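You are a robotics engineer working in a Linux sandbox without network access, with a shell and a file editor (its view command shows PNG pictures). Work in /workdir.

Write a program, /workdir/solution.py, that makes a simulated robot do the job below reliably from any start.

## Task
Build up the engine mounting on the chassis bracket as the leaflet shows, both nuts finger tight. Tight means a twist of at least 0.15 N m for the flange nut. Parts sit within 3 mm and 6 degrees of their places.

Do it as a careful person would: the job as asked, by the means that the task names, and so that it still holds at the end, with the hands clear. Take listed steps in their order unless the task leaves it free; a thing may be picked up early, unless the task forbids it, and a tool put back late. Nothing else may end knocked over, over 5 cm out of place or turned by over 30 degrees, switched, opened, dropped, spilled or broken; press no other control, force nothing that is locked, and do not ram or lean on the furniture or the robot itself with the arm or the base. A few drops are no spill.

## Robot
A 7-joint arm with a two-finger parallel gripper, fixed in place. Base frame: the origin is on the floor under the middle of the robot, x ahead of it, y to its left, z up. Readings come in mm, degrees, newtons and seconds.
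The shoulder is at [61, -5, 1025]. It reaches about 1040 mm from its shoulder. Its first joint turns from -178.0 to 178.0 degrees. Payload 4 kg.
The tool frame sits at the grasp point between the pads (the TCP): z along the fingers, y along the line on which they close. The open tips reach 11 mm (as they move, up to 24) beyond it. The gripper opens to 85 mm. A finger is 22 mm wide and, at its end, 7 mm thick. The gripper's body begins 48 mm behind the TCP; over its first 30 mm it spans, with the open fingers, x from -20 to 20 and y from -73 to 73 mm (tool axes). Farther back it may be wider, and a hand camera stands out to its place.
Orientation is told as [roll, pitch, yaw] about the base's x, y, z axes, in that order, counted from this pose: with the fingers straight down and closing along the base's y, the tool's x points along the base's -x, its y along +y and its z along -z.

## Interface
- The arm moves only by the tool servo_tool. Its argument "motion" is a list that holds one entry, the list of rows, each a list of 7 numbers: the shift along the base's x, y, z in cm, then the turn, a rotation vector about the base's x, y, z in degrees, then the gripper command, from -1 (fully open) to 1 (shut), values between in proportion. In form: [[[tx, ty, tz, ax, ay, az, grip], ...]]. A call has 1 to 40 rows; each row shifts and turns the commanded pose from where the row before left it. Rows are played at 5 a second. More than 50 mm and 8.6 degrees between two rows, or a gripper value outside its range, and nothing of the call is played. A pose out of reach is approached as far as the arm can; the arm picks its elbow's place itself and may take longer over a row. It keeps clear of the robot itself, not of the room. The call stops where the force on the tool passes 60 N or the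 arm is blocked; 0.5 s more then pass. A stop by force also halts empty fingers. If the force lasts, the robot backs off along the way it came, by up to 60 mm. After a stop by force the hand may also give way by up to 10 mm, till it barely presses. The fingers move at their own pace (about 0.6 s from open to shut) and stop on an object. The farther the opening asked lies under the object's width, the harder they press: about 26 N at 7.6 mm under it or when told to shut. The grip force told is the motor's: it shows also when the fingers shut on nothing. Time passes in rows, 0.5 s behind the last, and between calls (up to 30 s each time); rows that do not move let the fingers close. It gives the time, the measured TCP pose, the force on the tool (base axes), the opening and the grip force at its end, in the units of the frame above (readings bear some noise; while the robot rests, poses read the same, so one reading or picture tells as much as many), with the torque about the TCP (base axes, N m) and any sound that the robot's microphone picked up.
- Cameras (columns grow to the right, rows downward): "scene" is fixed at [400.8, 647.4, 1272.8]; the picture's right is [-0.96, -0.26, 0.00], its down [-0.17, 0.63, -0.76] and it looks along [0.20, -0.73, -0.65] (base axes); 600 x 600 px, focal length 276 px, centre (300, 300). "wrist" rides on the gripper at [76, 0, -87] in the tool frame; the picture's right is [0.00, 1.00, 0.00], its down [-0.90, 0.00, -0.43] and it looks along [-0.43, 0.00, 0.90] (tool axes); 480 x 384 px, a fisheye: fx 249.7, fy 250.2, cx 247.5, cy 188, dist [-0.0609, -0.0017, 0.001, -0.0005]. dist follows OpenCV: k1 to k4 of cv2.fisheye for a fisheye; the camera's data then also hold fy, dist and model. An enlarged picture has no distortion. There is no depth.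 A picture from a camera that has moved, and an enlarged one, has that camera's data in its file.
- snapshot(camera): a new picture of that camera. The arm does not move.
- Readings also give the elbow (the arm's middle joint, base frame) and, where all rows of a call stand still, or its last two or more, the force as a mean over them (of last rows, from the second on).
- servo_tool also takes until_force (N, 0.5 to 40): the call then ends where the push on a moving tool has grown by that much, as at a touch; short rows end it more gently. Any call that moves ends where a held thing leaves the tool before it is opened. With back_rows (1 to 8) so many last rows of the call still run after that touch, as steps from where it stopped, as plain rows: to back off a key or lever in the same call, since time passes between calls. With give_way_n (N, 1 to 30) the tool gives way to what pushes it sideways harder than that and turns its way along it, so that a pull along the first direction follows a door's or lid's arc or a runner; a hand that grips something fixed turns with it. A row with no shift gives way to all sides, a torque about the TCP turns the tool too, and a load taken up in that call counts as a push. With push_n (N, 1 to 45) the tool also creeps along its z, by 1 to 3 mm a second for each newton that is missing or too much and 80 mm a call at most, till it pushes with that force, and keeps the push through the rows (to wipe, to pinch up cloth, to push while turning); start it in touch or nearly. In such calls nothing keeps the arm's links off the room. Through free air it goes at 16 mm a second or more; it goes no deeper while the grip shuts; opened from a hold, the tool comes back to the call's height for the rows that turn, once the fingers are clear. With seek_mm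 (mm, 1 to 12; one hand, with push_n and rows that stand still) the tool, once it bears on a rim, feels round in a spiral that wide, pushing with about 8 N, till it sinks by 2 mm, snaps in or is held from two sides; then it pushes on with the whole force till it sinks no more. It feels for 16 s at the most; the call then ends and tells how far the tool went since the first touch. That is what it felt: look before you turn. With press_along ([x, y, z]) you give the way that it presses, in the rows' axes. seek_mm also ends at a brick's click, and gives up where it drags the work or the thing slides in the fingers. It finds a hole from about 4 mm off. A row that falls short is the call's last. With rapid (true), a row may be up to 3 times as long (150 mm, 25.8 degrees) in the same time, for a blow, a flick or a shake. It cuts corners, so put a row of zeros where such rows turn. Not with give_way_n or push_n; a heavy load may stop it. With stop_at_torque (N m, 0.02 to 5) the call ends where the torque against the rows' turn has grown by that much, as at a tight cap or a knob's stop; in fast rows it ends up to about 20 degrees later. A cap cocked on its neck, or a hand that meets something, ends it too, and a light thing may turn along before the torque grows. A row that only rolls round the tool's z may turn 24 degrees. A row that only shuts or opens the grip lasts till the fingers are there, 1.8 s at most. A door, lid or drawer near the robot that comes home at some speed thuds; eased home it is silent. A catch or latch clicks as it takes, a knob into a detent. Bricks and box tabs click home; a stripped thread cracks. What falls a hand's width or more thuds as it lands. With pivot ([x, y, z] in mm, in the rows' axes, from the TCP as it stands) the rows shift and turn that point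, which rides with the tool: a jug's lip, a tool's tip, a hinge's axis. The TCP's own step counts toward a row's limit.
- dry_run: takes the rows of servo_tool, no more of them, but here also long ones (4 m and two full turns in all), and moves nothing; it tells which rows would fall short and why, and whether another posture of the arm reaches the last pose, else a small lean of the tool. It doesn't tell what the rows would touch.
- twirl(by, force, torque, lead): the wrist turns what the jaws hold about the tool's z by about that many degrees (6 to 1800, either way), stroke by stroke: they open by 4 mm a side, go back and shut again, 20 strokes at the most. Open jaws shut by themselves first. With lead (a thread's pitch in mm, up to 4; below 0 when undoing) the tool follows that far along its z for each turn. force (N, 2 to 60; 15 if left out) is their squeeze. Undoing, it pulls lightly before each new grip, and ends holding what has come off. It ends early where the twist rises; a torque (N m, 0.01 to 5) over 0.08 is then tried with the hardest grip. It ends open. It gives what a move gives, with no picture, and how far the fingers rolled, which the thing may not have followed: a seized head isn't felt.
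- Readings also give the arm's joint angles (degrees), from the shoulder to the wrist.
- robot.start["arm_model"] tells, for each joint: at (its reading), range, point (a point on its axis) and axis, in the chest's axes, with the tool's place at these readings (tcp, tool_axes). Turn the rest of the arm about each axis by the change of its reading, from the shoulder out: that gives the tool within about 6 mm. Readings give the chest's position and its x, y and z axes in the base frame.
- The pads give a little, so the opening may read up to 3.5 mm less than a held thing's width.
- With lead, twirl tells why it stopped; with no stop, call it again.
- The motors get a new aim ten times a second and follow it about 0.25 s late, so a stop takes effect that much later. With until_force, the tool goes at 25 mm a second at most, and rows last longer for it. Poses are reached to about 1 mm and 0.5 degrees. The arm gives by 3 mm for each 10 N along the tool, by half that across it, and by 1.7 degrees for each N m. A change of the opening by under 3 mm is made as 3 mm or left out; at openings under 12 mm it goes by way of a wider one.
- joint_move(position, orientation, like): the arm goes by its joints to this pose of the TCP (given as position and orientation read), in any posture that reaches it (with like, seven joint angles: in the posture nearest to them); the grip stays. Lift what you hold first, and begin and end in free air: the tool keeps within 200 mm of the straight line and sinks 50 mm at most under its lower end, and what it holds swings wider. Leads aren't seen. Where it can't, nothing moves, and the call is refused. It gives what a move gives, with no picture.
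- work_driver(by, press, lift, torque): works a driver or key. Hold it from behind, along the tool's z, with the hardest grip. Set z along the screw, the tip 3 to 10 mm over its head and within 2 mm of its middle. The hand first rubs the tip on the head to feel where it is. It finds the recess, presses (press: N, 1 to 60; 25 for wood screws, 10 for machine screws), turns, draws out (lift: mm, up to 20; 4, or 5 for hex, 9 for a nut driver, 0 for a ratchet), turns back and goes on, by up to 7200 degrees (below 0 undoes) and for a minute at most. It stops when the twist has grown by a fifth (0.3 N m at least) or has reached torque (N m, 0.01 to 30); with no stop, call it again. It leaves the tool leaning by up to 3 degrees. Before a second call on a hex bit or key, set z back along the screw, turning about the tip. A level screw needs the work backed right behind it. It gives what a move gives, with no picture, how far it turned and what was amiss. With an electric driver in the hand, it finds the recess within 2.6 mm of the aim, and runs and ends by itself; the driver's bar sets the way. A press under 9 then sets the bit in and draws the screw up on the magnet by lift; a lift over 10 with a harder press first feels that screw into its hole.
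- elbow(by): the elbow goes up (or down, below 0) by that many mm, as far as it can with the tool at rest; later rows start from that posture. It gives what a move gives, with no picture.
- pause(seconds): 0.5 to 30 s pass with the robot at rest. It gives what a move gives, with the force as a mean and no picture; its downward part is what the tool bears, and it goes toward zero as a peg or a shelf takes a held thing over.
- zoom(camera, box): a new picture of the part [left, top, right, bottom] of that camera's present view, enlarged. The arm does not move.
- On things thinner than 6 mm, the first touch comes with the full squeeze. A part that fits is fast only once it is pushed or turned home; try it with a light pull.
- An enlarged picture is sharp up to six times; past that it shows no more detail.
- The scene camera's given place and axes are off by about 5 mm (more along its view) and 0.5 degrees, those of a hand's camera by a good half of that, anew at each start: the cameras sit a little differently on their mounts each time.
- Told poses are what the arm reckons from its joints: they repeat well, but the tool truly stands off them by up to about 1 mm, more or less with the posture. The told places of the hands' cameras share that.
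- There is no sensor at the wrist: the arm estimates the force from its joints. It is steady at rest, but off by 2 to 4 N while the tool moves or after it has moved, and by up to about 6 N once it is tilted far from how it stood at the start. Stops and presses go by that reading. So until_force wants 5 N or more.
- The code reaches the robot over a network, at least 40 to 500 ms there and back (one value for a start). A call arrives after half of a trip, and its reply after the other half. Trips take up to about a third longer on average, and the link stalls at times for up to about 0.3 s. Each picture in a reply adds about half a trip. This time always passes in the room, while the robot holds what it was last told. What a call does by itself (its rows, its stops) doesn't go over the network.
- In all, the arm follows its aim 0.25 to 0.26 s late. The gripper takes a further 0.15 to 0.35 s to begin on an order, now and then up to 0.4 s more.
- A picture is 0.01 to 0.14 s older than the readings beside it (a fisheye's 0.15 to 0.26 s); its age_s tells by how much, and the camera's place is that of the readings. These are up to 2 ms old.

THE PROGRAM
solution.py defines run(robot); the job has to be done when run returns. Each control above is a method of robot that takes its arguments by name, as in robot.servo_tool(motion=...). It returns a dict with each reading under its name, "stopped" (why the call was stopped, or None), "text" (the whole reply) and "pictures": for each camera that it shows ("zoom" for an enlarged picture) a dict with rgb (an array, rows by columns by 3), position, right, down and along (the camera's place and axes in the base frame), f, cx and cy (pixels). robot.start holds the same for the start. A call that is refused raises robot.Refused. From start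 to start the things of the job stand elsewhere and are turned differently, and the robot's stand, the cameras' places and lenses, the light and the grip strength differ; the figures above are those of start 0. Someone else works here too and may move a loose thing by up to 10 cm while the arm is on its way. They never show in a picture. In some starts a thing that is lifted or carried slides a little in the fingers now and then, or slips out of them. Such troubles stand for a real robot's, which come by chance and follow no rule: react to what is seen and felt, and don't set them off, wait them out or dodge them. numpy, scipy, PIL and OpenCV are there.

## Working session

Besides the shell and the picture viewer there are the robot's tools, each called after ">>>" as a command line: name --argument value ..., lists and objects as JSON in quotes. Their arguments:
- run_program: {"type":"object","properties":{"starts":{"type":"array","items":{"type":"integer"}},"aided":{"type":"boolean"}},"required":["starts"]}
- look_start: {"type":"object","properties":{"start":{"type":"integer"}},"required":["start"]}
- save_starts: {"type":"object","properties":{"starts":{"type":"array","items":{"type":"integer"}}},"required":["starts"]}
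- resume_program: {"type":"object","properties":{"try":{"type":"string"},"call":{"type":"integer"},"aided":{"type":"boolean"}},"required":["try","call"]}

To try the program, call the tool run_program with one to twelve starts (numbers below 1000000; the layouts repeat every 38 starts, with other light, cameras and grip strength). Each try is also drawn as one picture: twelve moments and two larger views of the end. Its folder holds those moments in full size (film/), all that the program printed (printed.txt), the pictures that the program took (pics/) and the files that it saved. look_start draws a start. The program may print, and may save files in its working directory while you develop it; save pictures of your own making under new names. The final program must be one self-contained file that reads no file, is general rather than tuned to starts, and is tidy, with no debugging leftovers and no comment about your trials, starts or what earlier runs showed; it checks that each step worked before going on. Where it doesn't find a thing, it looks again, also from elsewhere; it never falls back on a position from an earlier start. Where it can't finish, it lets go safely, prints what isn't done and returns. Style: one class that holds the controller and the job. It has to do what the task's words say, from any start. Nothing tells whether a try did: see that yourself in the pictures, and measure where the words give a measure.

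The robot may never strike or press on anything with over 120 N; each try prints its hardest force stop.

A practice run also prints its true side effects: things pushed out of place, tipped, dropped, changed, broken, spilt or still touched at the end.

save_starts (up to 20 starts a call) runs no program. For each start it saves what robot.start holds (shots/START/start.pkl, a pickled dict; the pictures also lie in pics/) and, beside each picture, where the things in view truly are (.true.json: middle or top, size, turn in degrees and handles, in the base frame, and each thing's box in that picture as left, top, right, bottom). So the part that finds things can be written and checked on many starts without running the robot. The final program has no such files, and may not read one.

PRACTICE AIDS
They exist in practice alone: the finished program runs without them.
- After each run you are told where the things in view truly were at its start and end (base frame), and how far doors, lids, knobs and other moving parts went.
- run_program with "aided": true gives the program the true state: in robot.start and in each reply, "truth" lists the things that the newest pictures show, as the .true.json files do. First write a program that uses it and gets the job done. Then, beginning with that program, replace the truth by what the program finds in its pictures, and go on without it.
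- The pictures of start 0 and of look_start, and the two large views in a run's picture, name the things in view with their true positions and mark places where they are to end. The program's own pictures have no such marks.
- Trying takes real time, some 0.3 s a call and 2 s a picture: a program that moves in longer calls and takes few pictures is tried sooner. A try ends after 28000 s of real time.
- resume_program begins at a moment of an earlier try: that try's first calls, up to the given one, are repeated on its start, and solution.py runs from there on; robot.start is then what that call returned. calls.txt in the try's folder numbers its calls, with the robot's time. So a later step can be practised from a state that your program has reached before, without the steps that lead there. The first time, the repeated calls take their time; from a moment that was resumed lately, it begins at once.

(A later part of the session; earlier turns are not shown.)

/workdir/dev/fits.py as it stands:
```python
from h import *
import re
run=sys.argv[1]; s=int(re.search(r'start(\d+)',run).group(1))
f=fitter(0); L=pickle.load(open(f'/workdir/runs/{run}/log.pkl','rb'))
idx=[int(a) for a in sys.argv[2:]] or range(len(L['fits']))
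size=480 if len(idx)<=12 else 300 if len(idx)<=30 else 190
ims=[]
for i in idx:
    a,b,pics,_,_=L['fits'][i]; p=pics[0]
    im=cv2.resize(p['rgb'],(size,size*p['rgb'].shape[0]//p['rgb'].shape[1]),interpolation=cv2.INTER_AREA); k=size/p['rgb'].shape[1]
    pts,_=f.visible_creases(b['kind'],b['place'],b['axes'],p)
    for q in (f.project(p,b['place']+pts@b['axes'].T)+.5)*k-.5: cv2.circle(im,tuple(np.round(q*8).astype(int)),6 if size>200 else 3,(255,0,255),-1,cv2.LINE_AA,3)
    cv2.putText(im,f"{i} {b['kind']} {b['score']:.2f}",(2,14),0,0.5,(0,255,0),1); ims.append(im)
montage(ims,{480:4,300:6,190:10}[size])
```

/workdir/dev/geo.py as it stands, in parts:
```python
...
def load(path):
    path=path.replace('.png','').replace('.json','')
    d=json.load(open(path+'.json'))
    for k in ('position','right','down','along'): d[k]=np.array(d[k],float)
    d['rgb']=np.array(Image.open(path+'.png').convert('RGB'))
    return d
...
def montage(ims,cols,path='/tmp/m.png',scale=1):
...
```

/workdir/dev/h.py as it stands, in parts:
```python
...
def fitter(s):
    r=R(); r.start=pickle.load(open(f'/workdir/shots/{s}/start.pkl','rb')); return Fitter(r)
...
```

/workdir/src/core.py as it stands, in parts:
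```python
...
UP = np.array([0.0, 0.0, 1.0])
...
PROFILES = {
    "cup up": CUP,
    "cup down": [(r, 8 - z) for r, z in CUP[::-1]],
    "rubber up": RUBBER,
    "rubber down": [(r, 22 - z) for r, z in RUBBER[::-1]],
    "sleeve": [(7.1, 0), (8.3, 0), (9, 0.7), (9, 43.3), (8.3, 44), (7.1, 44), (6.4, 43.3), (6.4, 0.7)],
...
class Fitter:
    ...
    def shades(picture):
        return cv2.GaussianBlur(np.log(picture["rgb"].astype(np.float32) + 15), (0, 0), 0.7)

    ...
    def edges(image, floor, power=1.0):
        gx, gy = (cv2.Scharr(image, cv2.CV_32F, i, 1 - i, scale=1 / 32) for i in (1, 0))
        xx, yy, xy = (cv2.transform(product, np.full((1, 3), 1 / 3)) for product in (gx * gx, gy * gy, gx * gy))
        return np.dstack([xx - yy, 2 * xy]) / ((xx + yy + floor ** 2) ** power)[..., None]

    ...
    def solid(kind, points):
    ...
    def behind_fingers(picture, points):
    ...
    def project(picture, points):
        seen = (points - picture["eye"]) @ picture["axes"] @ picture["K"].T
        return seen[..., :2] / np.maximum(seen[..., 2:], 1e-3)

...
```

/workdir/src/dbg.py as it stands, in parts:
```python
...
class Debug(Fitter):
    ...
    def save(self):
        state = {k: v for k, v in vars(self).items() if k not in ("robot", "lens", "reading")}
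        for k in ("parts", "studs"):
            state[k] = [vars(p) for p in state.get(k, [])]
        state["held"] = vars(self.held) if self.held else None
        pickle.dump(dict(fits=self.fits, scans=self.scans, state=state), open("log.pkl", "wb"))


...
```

>>> run_program --starts '[0,2,3]'

```text
start 0: the program ran to its end; ended at 425 s after 242 calls; force stops 0; side effects: em low rubber0 is still touched; picture: runs/012_start0/film.png
truly, at the start (base frame, mm): 
truly, at the end (base frame, mm): 
 turn [0. 0. 0.] w 34.3
[299]   jaws 0 17.2 25.8 [-1.1, 1.3, 3.5]
[299]   fit16 sleeve 0.85 shift [ 0.05 -0.21  0.02] turn [0. 0. 0.] w 17.2
[307]   fit17 stud 0.89 shift [-0.29 -0.08 -0.14] turn [0. 0. 0.] w 17.2
[307]   fit18 sleeve 0.73 shift [-2.89 -0.04  3.37] turn [-0.09 -0.36  0.  ] w 17.2
[318] gap -4.34 [-1.4, -0.5, 6.6] None
[320]   jaws 28.2 28.4 0.1 [-1.0, 0.6, 3.7]
[322]   fit19 sleeve 0.77 shift [ 0.42 -0.15  1.21] turn [0. 0. 0.] w 28.4
[333] detect rubber_up(183,-29)0.89 cup_down(265,23)0.95 rubber_down(242,-124)0.87 foot(22,-113)0.80 nut(8,107)0.75
[333] plan rubber up [398.4  302.93 719.76] reach 457 twist 0 (-5, 16)
[342]   fit20 rubber up 0.8 shift [ 0.17 -0.45 -0.02] turn [0. 0. 0.] w 64.5
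[356]   jaws 0 41.6 25.0 [-0.9, 1.1, 5.4]
[356]   fit21 rubber up 0.44 shift [-0.33 -1.11  0.02] turn [0. 0. 0.] w 41.6
[358]   jaws 64 64.0 0.1 [-0.9, 1.1, 2.6]
[368] detect rubber_up(183,-30)0.90 cup_down(266,23)0.95 rubber_down(242,-124)0.88 foot(22,-113)0.81 nut(8,106)0.78
[368] plan rubber up [398.02 302.91 719.76] reach 457 twist 0 (0, 16)
[378]   fit22 rubber up 0.05 shift [ 7.19 -3.88 -0.01] turn [0. 0. 0.] w 64.0
[386] detect cup_down(265,23)0.95 rubber_up(189,-115)0.83 rubber_down(242,-125)0.85 foot(22,-113)0.80 nut(8,106)0.76
[386] plan rubber up [334.36 245.25 719.76] reach 371 twist -70 (10, 16)
[397]   fit23 rubber up 0.87 shift [ 0.14 -0.25  0.02] turn [0. 0. 0.] w 64.0
[408]   jaws 0 41.1 24.0 [0.1, -1.2, 4.3]
[408]   fit24 rubber up 0.47 shift [-0.17 -1.61 -0.03] turn [0. 0. 0.] w 41.1
[414]   fit25 stud 0.89 shift [0.31 0.25 0.05] turn [0. 0. 0.] w 41.1
[414]   fit26 rubber up 0.55 shift [-7.54  1.09  8.45] turn [ 0.95 -5.15  0.  ] w 41.1
[425]   short [593.44 165.41 787.31] [592.2 166.1 825.2] stopped in row 12: the force on the tool changed by as much as was asked; the commanded pose now lies on the row's line, as far along as the tool got [50.0, 50.0, 44.5, 87.9, -25.2, 48.4, -48.3] [-3.3, 0.6, 3.7]
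[425] gap 33.93 [-3.3, 0.6, 3.7] stopped in row 12: the force on the tool changed by as much as was asked; the commanded pose now lies on the row's line, as far along as the tool got
Traceback (most recent call last):
  File "solution.py", line 877, in run
    f.job()
    ~~~~~^^
  File "solution.py", line 800, in job
    if self.pick(self.look_for(name)) and self.put_on(number):
                                          ~~~~~~~~~~~^^^^^^^^
  File "solution.py", line 781, in put_on
    raise Stuck("blocked")
<run_path>.Stuck: blocked

start 2: the program ran to its end; ended at 872 s after 630 calls; force stops 0; side effects: em nut0 is still touched; picture: runs/012_start2/film.png
truly, at the start (base frame, mm): 
truly, at the end (base frame, mm): 
stopped in row 11: the force on the tool changed by as much as was asked; the commanded pose now lies on the row's line, as far along as the tool got [-12.9, 51.2, 25.1, 74.7, -22.6, 59.0, -48.5] [-0.8, 2.2, 1.5]
[792] gap 0.29 [-0.8, 2.2, 1.5] stopped in row 11: the force on the tool changed by as much as was asked; the commanded pose now lies on the row's line, as far along as the tool got
[794]   jaws 64.0 63.9 0.1 [-0.5, 2.1, 1.3]
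[796]   fit60 cup down 0.72 shift [ 0.13  0.22 -0.26] turn [0. 0. 0.] w 63.9
[803] detect cup_down(-247,68)0.96 rubber_up(-180,148)0.78
[803] plan cup down [ 652.44 -439.13  720.1 ] reach 734 twist 0 (10, 16)
[811]   fit61 cup down 0.94 shift [ 0.23 -0.34  0.04] turn [0. 0. 0.] w 71.1
[818]   jaws 0 54.7 40.3 [1.4, 0.4, 0.7]
[818]   fit62 cup down 0.89 shift [ 0.08 -0.32  0.01] turn [0. 0. 0.] w 54.7
[825]   fit63 stud 0.82 shift [-0.18 -0.15 -0.03] turn [0. 0. 0.] w 54.7
[825]   fit64 cup down 0.91 shift [-0.16 -0.57  0.13] turn [ 0.26  0.1  -0.  ] w 54.7
[832]   short [ 584.71 -138.61  808.66] [ 585.  -138.5  813. ] stopped in row 11: the force on the tool changed by as much as was asked; the commanded pose now lies on the row's line, as far along as the tool got [9.0, 47.4, 32.0, 87.4, -17.8, 49.0, -64.9] [1.0, 1.3, 1.7]
[832] gap -0.05 [1.0, 1.3, 1.7] stopped in row 11: the force on the tool changed by as much as was asked; the commanded pose now lies on the row's line, as far along as the tool got
[834]   jaws 65.7 65.6 0.1 [1.2, 1.3, 1.5]
[836]   fit65 cup down 0.78 shift [0.41 0.29 0.02] turn [0. 0. 0.] w 65.6
[844] detect rubber_up(182,128)0.85 nut(244,29)0.67
[844] plan nut [613.68  51.36 720.1 ] reach 557 twist -5 (0, 16)
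[851]   fit66 nut 0.64 shift [ 0.08 -0.16  0.  ] turn [ 0.    0.   -0.61] w 34.3
[858]   jaws 0 22.1 41.0 [1.2, 2.6, 0.6]
[858]   fit67 nut 0.58 shift [ 0.15 -0.05  0.  ] turn [0.   0.   6.99] w 22.1
[866]   fit68 stud 0.43 shift [-0.06  0.01 -0.  ] turn [0. 0. 0.] w 22.1
[866]   fit69 nut 0.68 shift [ 1.4  -0.36 -0.98] turn [0.5  0.33 0.  ] w 22.1
[872]   short [ 585.6  -251.98  828.56] [ 585.1 -252.4  837.1] stopped in row 6: the force on the tool changed by as much as was asked; the commanded pose now lies on the row's line, as far along as the tool got [-11.3, 50.1, 28.9, 73.1, -24.6, 63.2, -47.2] [-0.1, -0.4, 2.2]
[872] gap 3.57 [-0.1, -0.4, 2.2] stopped in row 6: the force on the tool changed by as much as was asked; the commanded pose now lies on the row's line, as far along as the tool got

start 3: the program ran to its end; ended at 917 s after 543 calls; force stops 0; side effects: tile chip was pushed out of place; picture: runs/012_start3/film.png
truly, at the start (base frame, mm): 
truly, at the end (base frame, mm): 
39,-85)0.87
[724] plan rubber up [388.21 263.84 719.58] reach 421 twist -20 (0, 16)
[736]   fit36 rubber up 0.86 shift [-0.39 -0.24  0.  ] turn [0. 0. 0.] w 63.6
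[750]   jaws 0 39.6 43.1 [-0.8, -1.0, 3.3]
[750]   fit37 rubber up 0.34 shift [-0.11  1.44 -0.  ] turn [0. 0. 0.] w 39.6
[753]   jaws 64 64.4 0.0 [-0.5, -0.8, 1.2]
[763] detect rubber_up(160,-73)0.92 cup_down(255,-12)0.97 rubber_down(240,-94)0.89 rubber_down(-139,-85)0.87
[763] plan rubber up [387.54 264.12 719.58] reach 420 twist 0 (0, 16)
[775]   fit38 rubber up 0.83 shift [ 0.12 -0.24  0.  ] turn [0. 0. 0.] w 64.4
[784]   jaws 0 39.2 43.6 [-0.4, -1.4, 2.7]
[784]   fit39 rubber up 0.28 shift [ 0.38  1.27 -0.  ] turn [0. 0. 0.] w 39.2
[786]   jaws 64 64.0 0.1 [0.3, -0.9, -0.3]
[796] detect rubber_up(160,-73)0.93 cup_down(255,-12)0.97 rubber_down(240,-94)0.89 rubber_down(-139,-85)0.88
[796] plan rubber up [388.   264.8  719.58] reach 421 twist -50 (0, 16)
[809]   fit40 rubber up 0.85 shift [ 0.23  0.26 -0.  ] turn [0. 0. 0.] w 64.0
[823]   jaws 0 39.6 41.9 [-1.0, -2.2, 3.5]
[823]   fit41 rubber up 0.38 shift [ 0.19 -1.68  0.01] turn [0. 0. 0.] w 39.6
[826]   jaws 64 64.8 0.0 [-0.2, -1.9, 1.0]
[837] detect cup_down(255,-12)0.95 cup_down(-251,-42)0.94 rubber_up(159,-73)0.86 rubber_down(-139,-85)0.88 rubber_down(240,-94)0.82 nut(224,141)0.67
[853] elbow [298.8, 74.9, 1362.9] [18.9, 36.0, 40.9, 81.1, -27.5, 64.4, 23.8] [617.6 -41.1 955.6]
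[857] elbow [289.1, 26.2, 1377.0] [7.9, 32.9, 21.0, 80.5, -14.3, 61.0, 13.9] [617.7 -41.1 955.7] time: 856.9
position: [617.7, -41.1, 955.7]
orientation: [-0.2, 8.1, 178.4]
force: [-0.8, 0.1, -1.3]
ft_torque: [-0.32, -0.1, 0.06]
gripper_width: 64.8
grip_force: 0.0
joint angles: [7.9, 32.9, 21.0, 
[857] detect cup_down(-251,-42)0.97 rubber_up(-167,142)0.81 rubber_down(-139,-85)0.85 rubber_down(-148,-149)0.66 nut(-251,125)0.76
[868] detect nut(-250,125)0.74
[880] detect 
[891] detect rubber_up(-166,142)0.92 cup_down(-250,-42)0.93 nut(-251,124)0.71
[904] detect rubber_up(-166,142)0.87 nut(224,141)0.72
[915] detect cup_down(255,-12)0.98 rubber_up(160,-73)0.88 rubber_down(241,-93)0.91 nut(223,141)0.70 sleeve(358,-71)0.59
Traceback (most recent call last):
  File "solution.py", line 877, in run
    f.job()
    ~~~~~^^
  File "solution.py", line 800, in job
    if self.pick(self.look_for(name)) and self.put_on(number):
                 ~~~~~~~~~~~~~^^^^^^
  File "solution.py", line 661, in look_for
    raise Stuck(f"no {kind} was found")
<run_path>.Stuck: no foot was found
```

```bash
cd /workdir; cat > dev/p.sh <<'EOF'
#!/bin/bash
sed 's/stopped in row \([0-9]*\): the force on the tool changed.*tool got/STOP\1/' /workdir/runs/$1/printed.txt | cut -c1-${2:-230}
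EOF
chmod +x dev/p.sh; dev/p.sh 012_start3 200| head -90; dev/p.sh 012_start2 | grep -v "detect\|rubber\|jaws" | head -70
```

```text
[9] bracket 722.0 0.73 134.0 [551.2  200.36]
[88] detect cup_up(-195,45)0.93 cup_down(255,-12)0.96 cup_down(-251,-42)0.96 cup_up(156,131)0.89 rubber_up(161,-73)0.88 rubber_up(-167,142)0.84 rubber_down(-139,-85)0.89 rubber_down(240,-94)0.83 sleev
[88] level 719.58 [ 0.45 -0.41  3.07  0.28 -0.06 -0.19] ([592.9, 163.9, 747.6], 0.65) ([511.0, 245.8, 747.6], 0.73)
[115] detect cup_up(156,131)0.98 sleeve(-22,155)0.84 nut(224,141)0.72 sleeve(-107,106)0.78
[115] plan cup up [537.05 403.33 719.58] reach 624 twist 20 (0, 16)
[125]   fit0 cup up 0.9 shift [-0.11 -0.47  0.  ] turn [0. 0. 0.] w 72.0
[136]   jaws 0 54.4 44.7 [0.8, -1.1, 0.4]
[136]   fit1 cup up 0.86 shift [-0.03  0.09  0.  ] turn [0. 0. 0.] w 54.4
[140]   short [538.01 405.49 846.79] [537.1 403.8 846.1] stopped in row 4: the held thing left the tool; the commanded pose is now the measured one [41.6, 52.9, 3.2, 60.0, -2.7, 67.2, 22.0] [0.0, -0.8
[155] detect cup_up(-195,45)0.95 rubber_up(-166,142)0.88 cup_down(-250,-42)0.94 sleeve(-107,106)0.83 nut(-251,125)0.74 sleeve(-22,154)0.81
[155] plan cup up [718.92  91.45 719.58] reach 662 twist 0 (0, 16)
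[165]   fit2 cup up 0.89 shift [ 0.02 -0.11 -0.  ] turn [0. 0. 0.] w 72.4
[175]   jaws 0 55.2 44.4 [-0.2, -0.1, 0.2]
[175]   fit3 cup up 0.82 shift [ 0.1  -0.07 -0.  ] turn [0. 0. 0.] w 55.2
[182]   fit4 stud 0.84 shift [ 0.34 -0.12 -0.  ] turn [0. 0. 0.] w 54.0
[182]   fit5 cup up 0.85 shift [-0.25 -0.36  0.68] turn [ 0.13 -0.17 -0.  ] w 54.0
[193]   short [592.76 163.   766.69] [593.1 162.9 770. ] STOP25 [31.4, 52.6, 26.4, 82.3, -26.7, 51.5, -42.2] [0.4, 0.0, 1.6]
[193] gap -0.58 [0.4, 0.0, 1.6] STOP25
[195]   jaws 65.0 64.8 0.1 [0.5, 0.1, 1.3]
[198]   fit6 cup up 0.69 shift [ 0.35  0.35 -0.21] turn [0. 0. 0.] w 64.8
[208] detect cup_up(156,130)0.89 cup_down(255,-12)0.95 cup_down(-251,-42)0.94 rubber_up(161,-73)0.86 rubber_down(-139,-85)0.87 rubber_down(240,-94)0.81 nut(224,141)0.68
[220] detect cup_up(156,130)0.98 sleeve(-22,155)0.85 nut(224,141)0.72 sleeve(-107,106)0.79
[220] plan cup up [536.24 402.92 719.58] reach 624 twist 20 (0, 16)
[229]   fit7 cup up 0.88 shift [ 0.01 -0.21  0.  ] turn [0. 0. 0.] w 72.0
[242]   jaws 0 54.0 44.1 [0.0, -0.3, 0.6]
[242]   fit8 cup up 0.87 shift [-0.02  0.7  -0.  ] turn [0. 0. 0.] w 54.0
[250]   short [475.41 282.02 845.  ] [499.2 328.4 844.2] stopped in row 10: the held thing left the tool; the commanded pose is now the measured one [48.5, 44.3, 21.2, 81.4, -17.3, 57.7, -27.8] [1.2, 
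[258] detect cup_down(255,-12)0.95 cup_down(-251,-42)0.94 rubber_up(161,-73)0.85 rubber_down(-139,-85)0.89 rubber_down(240,-94)0.82 nut(224,141)0.69
[269] detect cup_up(-141,-154)0.95 cup_down(-251,-42)0.97 rubber_up(-166,142)0.82 rubber_down(-139,-85)0.86 nut(-251,125)0.77 sleeve(-107,106)0.80
[284] detect rubber_down(-139,-85)0.87
[295] detect nut(-250,124)0.74
[306] detect 
[316] detect rubber_up(-167,142)0.92 cup_down(-251,-42)0.93 sleeve(-22,155)0.85 nut(-251,125)0.72 sleeve(-108,106)0.70
[328] detect cup_up(126,59)0.92 rubber_up(-166,142)0.87 sleeve(-107,106)0.81 sleeve(-22,155)0.80 nut(224,141)0.72
[328] plan cup up [506.39 332.01 719.58] reach 556 twist -90 (0, 16)
[339]   fit9 cup up 0.56 shift [-1.75 -0.11  0.  ] turn [0. 0. 0.] w 72.0
[353]   jaws 0 55.6 44.6 [-0.3, -0.8, -0.6]
[353]   fit10 cup up 0.52 shift [-0.46 -0.23  0.  ] turn [0. 0. 0.] w 55.6
[355]   jaws 72 72.0 0.0 [-0.3, -0.9, -0.5]
[368] detect cup_up(126,60)0.96 cup_down(255,-12)0.96 rubber_up(161,-73)0.88 rubber_up(-166,142)0.87 rubber_down(-139,-85)0.86 sleeve(-22,155)0.81 sleeve(-108,106)0.80 nut(224,141)0.66
[368] plan cup up [506.64 332.32 719.58] reach 556 twist -90 (0, 16)
[380]   fit11 cup up 0.58 shift [-1.42  0.05  0.01] turn [0. 0. 0.] w 72.0
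[389]   jaws 0 55.6 44.4 [0.5, -0.1, 1.6]
[389]   fit12 cup up 0.52 shift [-0.75 -0.51  0.  ] turn [0. 0. 0.] w 55.6
[396]   fit13 stud 0.84 shift [-0.07 -0.29 -0.  ] turn [0. 0. 0.] w 55.6
[396]   fit14 cup up 0.87 shift [ 2.21 -0.39 -2.91] turn [1.85 7.09 0.  ] w 55.6
[411]   short [511.05 245.38 762.01] [511.1 244.7 769.8] STOP24 [42.8, 51.7, 31.6, 88.1, -37.1, 56.1, -41.7] [-0.5, -1.8, 2.2]
[411] gap 2.37 [-0.5, -1.8, 2.2] STOP24
[413]   jaws 66.6 66.8 0.1 [-0.2, -1.2, 1.2]
[416]   fit15 cup up 0.66 shift [0.19 0.43 0.59] turn [0. 0. 0.] w 66.8
[425] detect rubber_up(-166,142)0.92 cup_down(-251,-42)0.92 sleeve(-107,106)0.87 nut(-251,125)0.75 sleeve(-22,155)0.73
[425] plan sleeve [702.02 196.91 719.58] reach 669 twist 0 (0, 16)
[435]   fit16 sleeve 0.85 shift [-0.3  -0.03  0.  ] turn [0. 0. 0.] w 34.0
[449]   jaws 0 17.6 44.8 [1.0, -0.3, 0.6]
[449]   fit17 sleeve 0.77 shift [0.16 0.4  0.  ] turn [0. 0. 0.] w 17.6
[456]   fit18 stud 0.87 shift [-0.37 -0.01  0.  ] turn [0. 0. 0.] w 17.6
[456]   fit19 sleeve 0.86 shift [-0.92 -0.28  0.81] turn [-0.24  0.21  0.  ] w 17.6
[467]   short [593.18 162.19 794.9 ] [593.4 163.2 799.3] STOP24 [35.5, 51.7, 34.7, 81.3, -32.1, 57.4, -38.5] [-1.1, 0.4, 1.4]
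[467] gap -0.6 [-1.1, 0.4, 1.4] STOP24
[469]   jaws 28.6 28.4 0.0 [-0.7, 0.3, 0.8]
[472]   fit20 sleeve 0.67 shift [-0.85  0.04  3.6 ] turn [0. 0. 0.] w 28.4
[482] detect rubber_up(-166,142)0.90 cup_down(-251,-42)0.89 sleeve(-22,155)0.88 nut(-251,125)0.77 nut(224,141)0.64
[482] plan sleeve [677.68 292.14 719.58] reach 682 twist -30 (0, 16)
[493]   fit21 sleeve 0.85 shift [-0.25  0.02  0.  ] turn [0. 0. 0.] w 34.4
[507]   jaws 0 17.2 44.9 [-0.4, -0.8, 0.4]
[507]   fit22 sleeve 0.8 shift [-0.09 -0.22  0.  ] turn [0. 0. 0.] w 17.2
[513]   fit23 stud 0.87 shift [-0.02  0.31  0.  ] turn [0. 0. 0.] w 17.2
[513]   fit24 sleeve 0.83 shift [-0.15 -0.41  0.36] turn [0.27 0.12 0.  ] w 17.2
[528]   short [510.47 245.87 793.74] [511.3 245.1 798.5] STOP24 [48.4, 47.1, 33.8, 91.9, -31.7, 51.1, -47.8] [0.2, -0.7, 1.0]
[528] gap -0.16 [0.2, -0.7, 1.0] STOP24
[530]   jaws 28.2 28.0 0.0 [0.4, -0.4, 0.8]
[532]   fit25 sleeve 0.66 shift [-1.12 -0.14  4.56] turn [0. 0. 0.] w 28.0
[543] detect rubber_up(161,-73)0.91 cup_down(255,-12)0.97 rubber_down(240,-94)0.90 rubber_down(-139,-85)0.87
[543] plan rubber up [387.06 265.22 719.58] reach 421 twist 0 (0, 16)
[554]   fit26 rubber up 0.83 shift [-0.07  0.03  0.  ] turn [0. 0. 0.] w 64.0
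[568]   jaws 0 39.6 42.4 [-0.2, -0.4, 1.7]
[568]   fit27 rubber up 0.24 shift [-0.44 -1.14  0.  ] turn [0. 0. 0.] w 39.6
[570]   jaws 64 64.4 0.0 [-0.2, -0.1, -0.6]
[580] detect rubber_up(160,-74)0.92 cup_down(255,-12)0.97 rubber_down(240,-94)0.89 rubber_down(-139,-85)0.87
[580] plan rubber up [387.09 264.1  719.58] reach 420 twist 0 (0, 16)
[591]   fit28 rubber up 0.82 shift [ 0.15 -0.1   0.  ] turn [0. 0. 0.] w 64.4
[605]   jaws 0 40.0 39.3 [-1.0, -1.9, 4.5]
[605]   fit29 rubber up 0.29 shift [0.07 2.06 0.01] turn [0. 0. 0.] w 40.0
[608]   jaws 64 64.8 0.2 [-0.5, -1.7, 1.9]
[618] detect rubber_up(160,-73)0.92 cup_down(255,-12)0.97 rubber_down(240,-94)0.88 rubber_down(-139,-85)0.87
[618] plan rubber up [387.51 264.29 719.58] reach 420 twist 0 (0, 16)
[629]   fit30 rubber up 0.82 shift [ 0.2  -0.07  0.  ] turn [0. 0. 0.] w 64.8
[643]   jaws 0 39.6 41.4 [-0.3, 2.1, 1.8]
[643]   fit31 rubber up 0.27 shift [0.01 2.24 0.  ] turn [0. 0. 0.] w 39.6
[646]   jaws 64 64.4 0.0 [-1.4, 0.8, 0.0]
[8] bracket 715.4 0.7 90.0 [ 584.27 -192.32]
[66] level 720.1 [-0.93 -1.34 -4.09 -0.27  0.17 -0.05] ([585.3, -252.6, 748.1], 0.64) ([584.9, -136.7, 748.1], 0.72)
[88] plan cup up [ 452.42 -354.39  720.1 ] reach 525 twist 70 (-10, 9)
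[98]   fit0 cup up 0.87 shift [-0.03 -0.04  0.01] turn [0. 0. 0.] w 65.3
[104]   fit1 cup up 0.85 shift [ 0.4   0.13 -0.07] turn [0. 0. 0.] w 54.1
[112]   fit2 stud 0.91 shift [ 0.18 -0.09 -0.03] turn [0. 0. 0.] w 54.1
[112]   fit3 cup up 0.86 shift [ 0.01 -0.48  0.47] turn [-0.16 -0.01 -0.  ] w 54.1
[122]   short [ 585.24 -251.9   767.61] [ 585.6 -251.   770. ] STOP26 [-24.0, 56.7, 12.7, 69.2, -21.5, 61.9, -46.7] [-0.1, 2.2, 1.1]
[122] gap -0.56 [-0.1, 2.2, 1.1] STOP26
[126]   fit4 cup up 0.71 shift [ 0.59 -0.57 -0.32] turn [0. 0. 0.] w 65.6
[133] plan cup up [ 726.23 -234.97  720.1 ] reach 705 twist -20 (5, 16)
[141]   fit5 cup up 0.91 shift [ 0.26 -0.15  0.02] turn [0. 0. 0.] w 72.8
[149]   fit6 cup up 0.85 shift [ 0.22 -0.01  0.02] turn [0. 0. 0.] w 55.8
[155]   fit7 stud 0.92 shift [ 0.22 -0.32  0.02] turn [0. 0. 0.] w 55.8
[155]   fit8 cup up 0.91 shift [-0.11 -0.25  0.52] turn [-0.04 -0.3   0.  ] w 55.8
[163] gap -0.63 [-0.8, 2.4, 7.2] None
[168]   fit9 cup up 0.76 shift [0.77 0.07 0.  ] turn [0. 0. 0.] w 67.3
[176] plan sleeve [ 677.36 -107.7   720.1 ] reach 626 twist 0 (0, 16)
[183]   fit10 sleeve 0.86 shift [-0.01 -0.34 -0.  ] turn [0. 0. 0.] w 34.3
[194]   fit11 sleeve 0.83 shift [-0.2   0.61  0.  ] turn [0. 0. 0.] w 18.0
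[200]   fit12 stud 0.88 shift [-0.19  0.11  0.  ] turn [0. 0. 0.] w 18.0
[200]   fit13 sleeve 0.87 shift [ 0.22 -0.71  0.12] turn [-0.02  0.09 -0.  ] w 18.0
[212]   short [ 585.43 -253.02  795.56] [ 584.4 -253.3  800. ] STOP25 [-15.6, 51.6, 19.8, 75.1, -18.5, 56.5, -51.1] [-0.6, 1.6, 3.2]
[212] gap -0.12 [-0.6, 1.6, 3.2] STOP25
[216]   fit14 sleeve 0.64 shift [-1.5   0.74  4.64] turn [0. 0. 0.] w 28.9
[223] plan sleeve [ 629.87 -323.63  720.1 ] reach 653 twist -10 (-5, 16)
[230]   fit15 sleeve 0.85 shift [-0.07 -0.11  0.01] turn [0. 0. 0.] w 33.7
[237]   fit16 sleeve 0.79 shift [-0.14  0.08  0.01] turn [0. 0. 0.] w 18.0
[244]   fit17 stud 0.85 shift [-0.22  0.02  0.02] turn [0. 0. 0.] w 18.0
[244]   fit18 sleeve 0.87 shift [ 0.22 -0.44 -0.1 ] turn [-0.03  0.14  0.  ] w 18.0
[252]   short [ 584.72 -138.91  794.62] [ 584.6 -139.5  799.5] STOP24 [-8.7, 47.9, 16.0, 82.8, -20.5, 54.2, -57.5] [-0.4, 0.8, 1.1]
[252] gap -0.12 [-0.4, 0.8, 1.1] STOP24
[256]   fit19 sleeve 0.67 shift [-0.9   0.42  3.43] turn [0. 0. 0.] w 28.9
[469] plan foot [ 481.32 -201.89  720.1 ] reach 465 twist -63 (15, 16)
[479]   fit36 foot 0.88 shift [ 0.52 -0.26  0.14] turn [-0.01  0.    0.05] w 27.9
[488]   fit37 foot 0.87 shift [-0.25 -0.75 -0.07] turn [ 0.01  0.   -0.02] w 11.9
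[495]   fit38 foot 0.94 shift [0.09 0.47 0.62] turn [-0.32 -0.14  0.  ] w 11.9
[504] gap -5.34 [0.5, 1.9, -4.4] None
[507]   fit39 foot 0.63 shift [-1.15 -0.51  8.28] turn [0. 0. 0.] w 22.8
[752] plan cup down [540.01  66.76 720.1 ] reach 486 twist 50 (0, 16)
[761]   fit56 cup down 0.97 shift [-0.37 -0.04 -0.  ] turn [0. 0. 0.] w 71.7
[772]   fit57 cup down 0.91 shift [-0.23 -0.68  0.  ] turn [0. 0. 0.] w 53.0
[782]   fit58 stud 0.55 shift [ 0.34 -0.2   0.  ] turn [0. 0. 0.] w 53.0
[782]   fit59 cup down 0.9 shift [ 1.06 -0.39 -0.19] turn [ 0.06  0.37 -0.  ] w 53.0
[792]   short [ 584.26 -253.57  805.6 ] [ 585.  -252.6  813. ] STOP11 [-12.9, 51.2, 25.1, 74.7, -22.6, 59.0, -48.5] [-0.8, 2.2, 1.5]
[792] gap 0.29 [-0.8, 2.2, 1.5] STOP11
[796]   fit60 cup down 0.72 shift [ 0.13  0.22 -0.26] turn [0. 0. 0.] w 63.9
[803] plan cup down [ 652.44 -439.13  720.1 ] reach 734 twist 0 (10, 16)
[811]   fit61 cup down 0.94 shift [ 0.23 -0.34  0.04] turn [0. 0. 0.] w 71.1
[818]   fit62 cup down 0.89 shift [ 0.08 -0.32  0.01] turn [0. 0. 0.] w 54.7
[825]   fit63 stud 0.82 shift [-0.18 -0.15 -0.03] turn [0. 0. 0.] w 54.7
[825]   fit64 cup down 0.91 shift [-0.16 -0.57  0.13] turn [ 0.26  0.1  -0.  ] w 54.7
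[832]   short [ 584.71 -138.61  808.66] [ 585.  -138.5  813. ] STOP11 [9.0, 47.4, 32.0, 87.4, -17.8, 49.0, -64.9] [1.0, 1.3, 1.7]
[832] gap -0.05 [1.0, 1.3, 1.7] STOP11
[836]   fit65 cup down 0.78 shift [0.41 0.29 0.02] turn [0. 0. 0.] w 65.6
[844] plan nut [613.68  51.36 720.1 ] reach 557 twist -5 (0, 16)
[851]   fit66 nut 0.64 shift [ 0.08 -0.16  0.  ] turn [ 0.    0.   -0.61] w 34.3
[858]   fit67 nut 0.58 shift [ 0.15 -0.05  0.  ] turn [0.   0.   6.99] w 22.1
[866]   fit68 stud 0.43 shift [-0.06  0.01 -0.  ] turn [0. 0. 0.] w 22.1
[866]   fit69 nut 0.68 shift [ 1.4  -0.36 -0.98] turn [0.5  0.33 0.  ] w 22.1
[872]   short [ 585.6  -251.98  828.56] [ 585.1 -252.4  837.1] STOP6 [-11.3, 50.1, 28.9, 73.1, -24.6, 63.2, -47.2] [-0.1, -0.4, 2.2]
[872] gap 3.57 [-0.1, -0.4, 2.2] STOP6
```

```bash
cd /workdir/dev && python fits.py 012_start0 20 21 24 26 18 16 && cp /tmp/m.png /tmp/m1.png && python fits.py 012_start2 66 67 68 69 && python -c "
from PIL import Image
a=Image.open('/tmp/m1.png');b=Image.open('/tmp/m.png');c=Image.new('RGB',(1920,1440));c.paste(a,(0,0));c.paste(b,(0,960));c.save('/tmp/m.png')"
```

```text
(no output)
```

View /tmp/m.png

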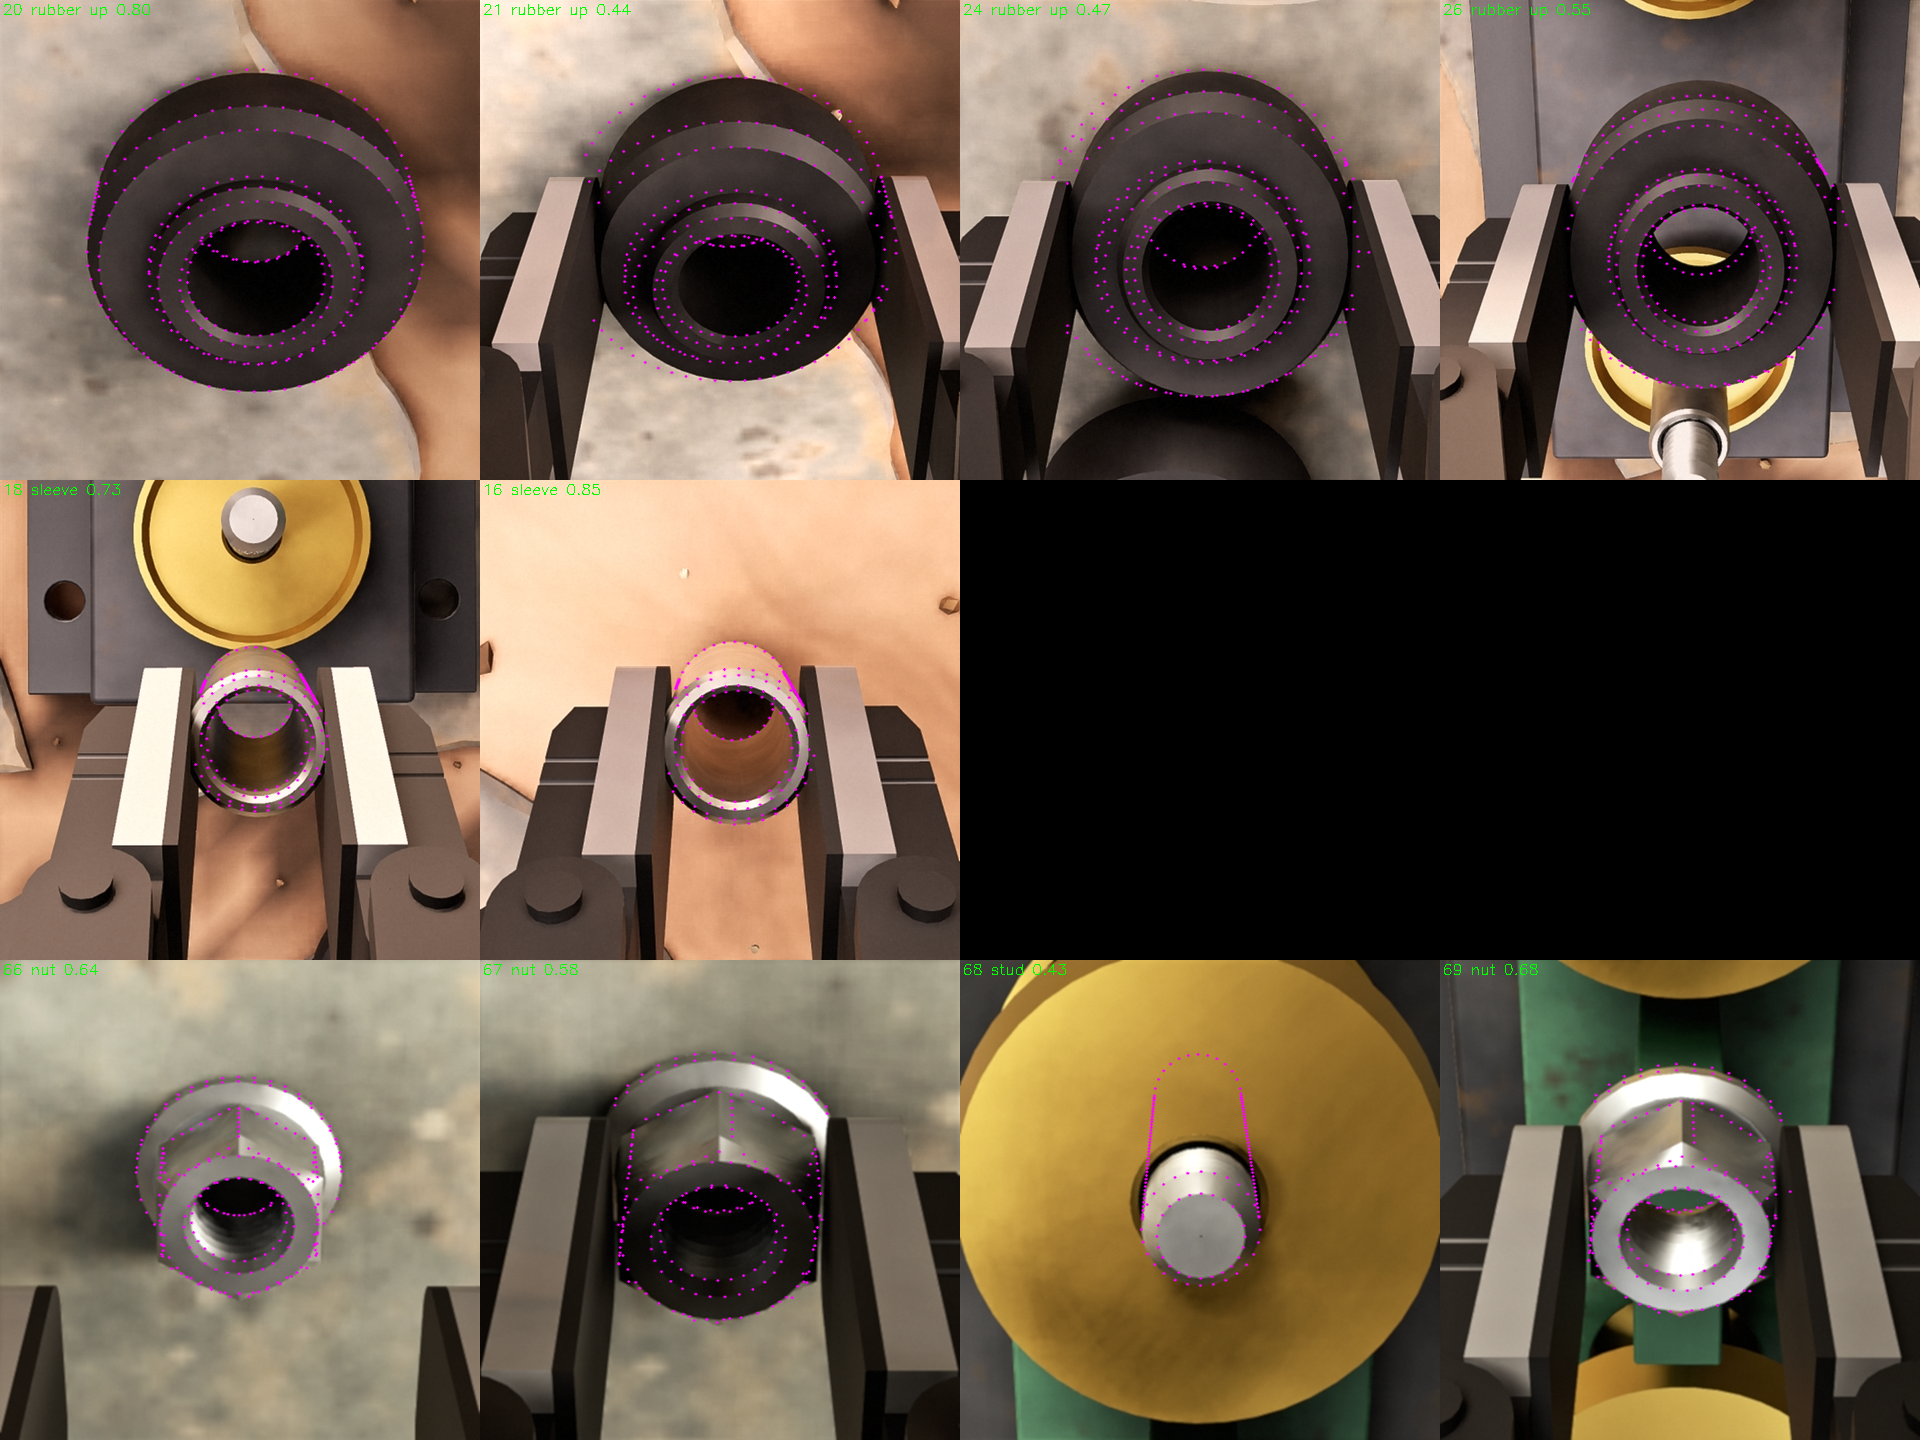

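```bash
cd /workdir/dev && cat > refine.py <<'EOF'
from h import *
import glob
f=fitter(0)
D={}
for run in ['011_start0','012_start0','012_start2','012_start3']:
    L=pickle.load(open(f'/workdir/runs/{run}/log.pkl','rb'))
    for a,b,pics,sh,tu in L['fits']:
        p=pics[0]
        if len(sh)==2 and b['score']>0.55 and abs(b['place'][2]-L['state']['level'])<0.01 and not (b['kind'].startswith('rubber') and p['hand'][2]<50):
            D.setdefault(b['kind'],[]).append((b,p))
    del L
th=np.linspace(0,2*np.pi,72,endpoint=False); E=np.c_[np.cos(th),np.sin(th),0*th]; T=np.c_[-np.sin(th),np.cos(th),0*th]
for kind in ('cup up','cup down','rubber up','rubber down','sleeve','nut'):
    V=D[kind]; print(kind,len(V))
    for b,p in V:
        p['F']=f.edges(cv2.GaussianBlur(f.shades(p),(0,0),0.5),0.01,0.75)
    for r,z in PROFILES[kind]:
        dr=np.arange(-0.8,0.81,0.1); dz=np.arange(-1.5,1.51,0.1); S=np.zeros((len(dz),len(dr))); n=0
        for b,p in V:
            pts=r*E+z*UP; eye=(p['eye']-b['place'])@b['axes']; s=eye-pts; s/=np.linalg.norm(s,axis=1,keepdims=True)
            vis=~f.solid(kind,pts[:,None]+np.geomspace(0.5,70,30)[:,None]*s[:,None]).any(1)&~f.behind_fingers(p,b['place']+pts@b['axes'].T)
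            if vis.sum()<4: continue
            W=b['place']+pts[vis]@b['axes'].T; d=f.project(p,W+0.1*T[vis]@b['axes'].T)-f.project(p,W); a=2*np.arctan2(d[:,0],-d[:,1])
            P=((r+dr)[None,:,None,None]*E[vis]+(z+dz)[:,None,None,None]*UP)@b['axes'].T+b['place']
            uv=f.project(p,P).reshape(-1,vis.sum(),2).astype(np.float32)
            S+=(cv2.remap(p['F'],uv,None,cv2.INTER_LINEAR)*np.c_[np.cos(a),np.sin(a)]).sum((1,2)).reshape(S.shape); n+=vis.sum()
        if n:
            i,j=np.unravel_index(S.argmax(),S.shape); print('   ',(r,z),'->',(round(r+dr[j],2),round(z+dz[i],2)),'score %.3f from %.3f'%(S.max()/n,S[15,8]/n),'vis %.2f'%(n/72/len(V)))
ims=[cv2.resize(p['rgb'],None,fx=1.3,fy=1.3,interpolation=cv2.INTER_CUBIC) for b,p in D['nut'][::2][:6]]
montage(ims,3)
EOF
python refine.py
```

```text
cup up 20
    (7.4, 0) -> (np.float64(7.0), np.float64(1.4)) score 0.525 from 0.294 vis 0.21
    (26, 0) -> (np.float64(26.0), np.float64(0.2)) score 0.374 from 0.363 vis 0.27
    (28, 8) -> (np.float64(28.0), np.float64(8.0)) score 0.324 from 0.324 vis 0.98
    (26, 8) -> (np.float64(26.1), np.float64(8.0)) score 0.344 from 0.319 vis 1.00
    (25, 3) -> (np.float64(24.7), np.float64(3.0)) score 0.278 from 0.170 vis 0.75
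    (7.4, 3) -> (np.float64(6.6), np.float64(2.1)) score 0.413 from 0.330 vis 1.00
    (6.5, 2) -> (np.float64(6.5), np.float64(2.2)) score 0.421 from 0.405 vis 1.00
    (6.5, 1) -> (np.float64(6.5), np.float64(2.2)) score 0.464 from 0.377 vis 0.64
cup down 8
    (6.5, 7) -> (np.float64(6.5), np.float64(7.1)) score 0.503 from 0.498 vis 1.00
    (6.5, 6) -> (np.float64(6.4), np.float64(6.0)) score 0.501 from 0.480 vis 0.65
    (7.4, 5) -> (np.float64(7.0), np.float64(6.4)) score 0.528 from 0.307 vis 0.20
    (28, 0) -> (np.float64(27.9), np.float64(-0.2)) score 0.295 from 0.293 vis 0.53
    (26, 8) -> (np.float64(26.0), np.float64(8.0)) score 0.375 from 0.375 vis 1.00
    (7.4, 8) -> (np.float64(6.6), np.float64(7.0)) score 0.485 from 0.412 vis 1.00
rubber up 25
    (10.5, 0) -> (np.float64(9.7), np.float64(1.0)) score 0.381 from 0.230 vis 0.16
    (24, 3) -> (np.float64(23.9), np.float64(3.9)) score 0.436 from 0.262 vis 0.43
    (24, 15) -> (np.float64(24.0), np.float64(15.0)) score 0.462 from 0.462 vis 0.99
    (22, 18) -> (np.float64(22.0), np.float64(18.1)) score 0.377 from 0.377 vis 1.00
    (15, 18) -> (np.float64(14.4), np.float64(19.5)) score 0.338 from 0.127 vis 0.52
    (14.8, 20.5) -> (np.float64(14.6), np.float64(20.3)) score 0.305 from 0.227 vis 1.00
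    (13.5, 22) -> (np.float64(13.5), np.float64(21.6)) score 0.314 from 0.266 vis 1.00
    (10.5, 22) -> (np.float64(10.5), np.float64(21.7)) score 0.372 from 0.336 vis 1.00
    (9.5, 20.7) -> (np.float64(9.5), np.float64(20.6)) score 0.429 from 0.427 vis 1.00
    (9.5, 1.3) -> (np.float64(9.3), np.float64(1.8)) score 0.273 from 0.266 vis 0.37
rubber down 16
    (9.5, 20.7) -> (np.float64(9.5), np.float64(20.7)) score 0.422 from 0.422 vis 1.00
    (9.5, 1.3000000000000007) -> (np.float64(8.9), np.float64(2.5)) score 0.190 from 0.177 vis 0.34
    (10.5, 0) -> (np.float64(9.7), np.float64(1.1)) score 0.278 from 0.238 vis 0.19
    (22, 4) -> (np.float64(22.8), np.float64(5.2)) score 0.462 from 0.440 vis 0.01
    (24, 7) -> (np.float64(23.9), np.float64(7.0)) score 0.510 from 0.476 vis 0.44
    (24, 19) -> (np.float64(23.8), np.float64(18.7)) score 0.270 from 0.180 vis 0.89
    (22, 22) -> (np.float64(21.9), np.float64(21.9)) score 0.366 from 0.347 vis 1.00
    (10.5, 22) -> (np.float64(9.7), np.float64(20.5)) score 0.365 from 0.218 vis 1.00
sleeve 16
    (8.3, 0) -> (np.float64(7.8), np.float64(-1.4)) score 0.273 from 0.101 vis 0.00
    (9, 0.7) -> (np.float64(9.0), np.float64(0.6)) score 0.224 from 0.222 vis 0.48
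    (9, 43.3) -> (np.float64(8.3), np.float64(44.1)) score 0.343 from 0.342 vis 0.91
    (8.3, 44) -> (np.float64(8.3), np.float64(44.1)) score 0.350 from 0.349 vis 0.95
    (7.1, 44) -> (np.float64(6.5), np.float64(43.2)) score 0.539 from 0.401 vis 1.00
    (6.4, 43.3) -> (np.float64(6.5), np.float64(43.2)) score 0.539 from 0.535 vis 1.00
    (6.4, 0.7) -> (np.float64(6.3), np.float64(1.7)) score 0.479 from 0.474 vis 0.12
nut 6
    (6.3, 0) -> (np.float64(6.2), np.float64(0.2)) score 0.426 from 0.426 vis 0.27
    (12.6, 0) -> (np.float64(12.5), np.float64(1.3)) score 0.370 from 0.193 vis 0.48
    (12.6, 1.3) -> (np.float64(12.5), np.float64(1.3)) score 0.335 from 0.299 vis 0.68
    (9.05, 3) -> (np.float64(9.85), np.float64(1.5)) score 0.163 from 0.028 vis 0.52
    (9.05, 14) -> (np.float64(9.05), np.float64(13.9)) score 0.261 from 0.255 vis 1.00
    (6.3, 14) -> (np.float64(6.3), np.float64(14.0)) score 0.382 from 0.382 vis 1.00
    (5.5, 12.5) -> (np.float64(6.3), np.float64(14.0)) score 0.382 from 0.330 vis 1.00
    (5.5, 1.5) -> (np.float64(5.4), np.float64(2.1)) score 0.392 from 0.310 vis 0.35
```

View /tmp/m.png

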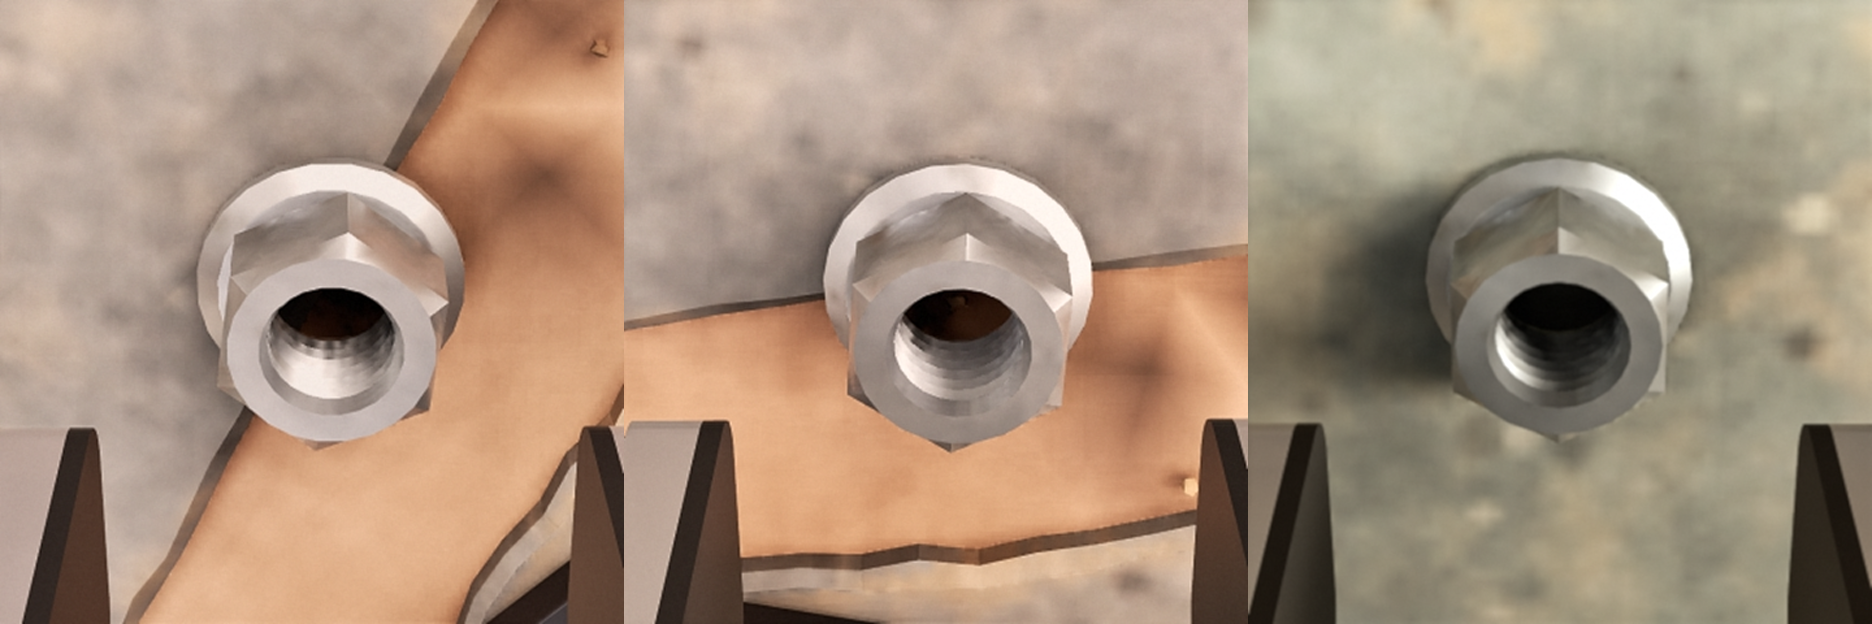

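```bash
cd /workdir/dev && cat > scans.py <<'EOF'
from h import *
run=sys.argv[1]
L=pickle.load(open(f'/workdir/runs/{run}/log.pkl','rb'))
print(len(L['scans']))
ims=[]
for i in map(int,sys.argv[2:]):
    s=L['scans'][i][0]; im=np.hstack([s[1]['rgb'],s[0]['rgb'],s[2]['rgb']]); cv2.putText(im,str(i),(5,30),0,1,(0,255,0),2); ims.append(im)
montage(ims,2,scale=0.66)
EOF
python scans.py 012_start3 1 5 7 8 9 15 16 -7; head -3 ../runs/012_start3/printed.txt
```

```text
34
[9] bracket 722.0 0.73 134.0 [551.2  200.36]
[88] detect cup_up(-195,45)0.93 cup_down(255,-12)0.96 cup_down(-251,-42)0.96 cup_up(156,131)0.89 rubber_up(161,-73)0.88 rubber_up(-167,142)0.84 rubber_down(-139,-85)0.89 rubber_down(240,-94)0.83 sleeve(-22,155)0.83 sleeve(-107,106)0.81 nut(-251,125)0.71 nut(224,141)0.67
[88] level 719.58 [ 0.45 -0.41  3.07  0.28 -0.06 -0.19] ([592.9, 163.9, 747.6], 0.65) ([511.0, 245.8, 747.6], 0.73)
```

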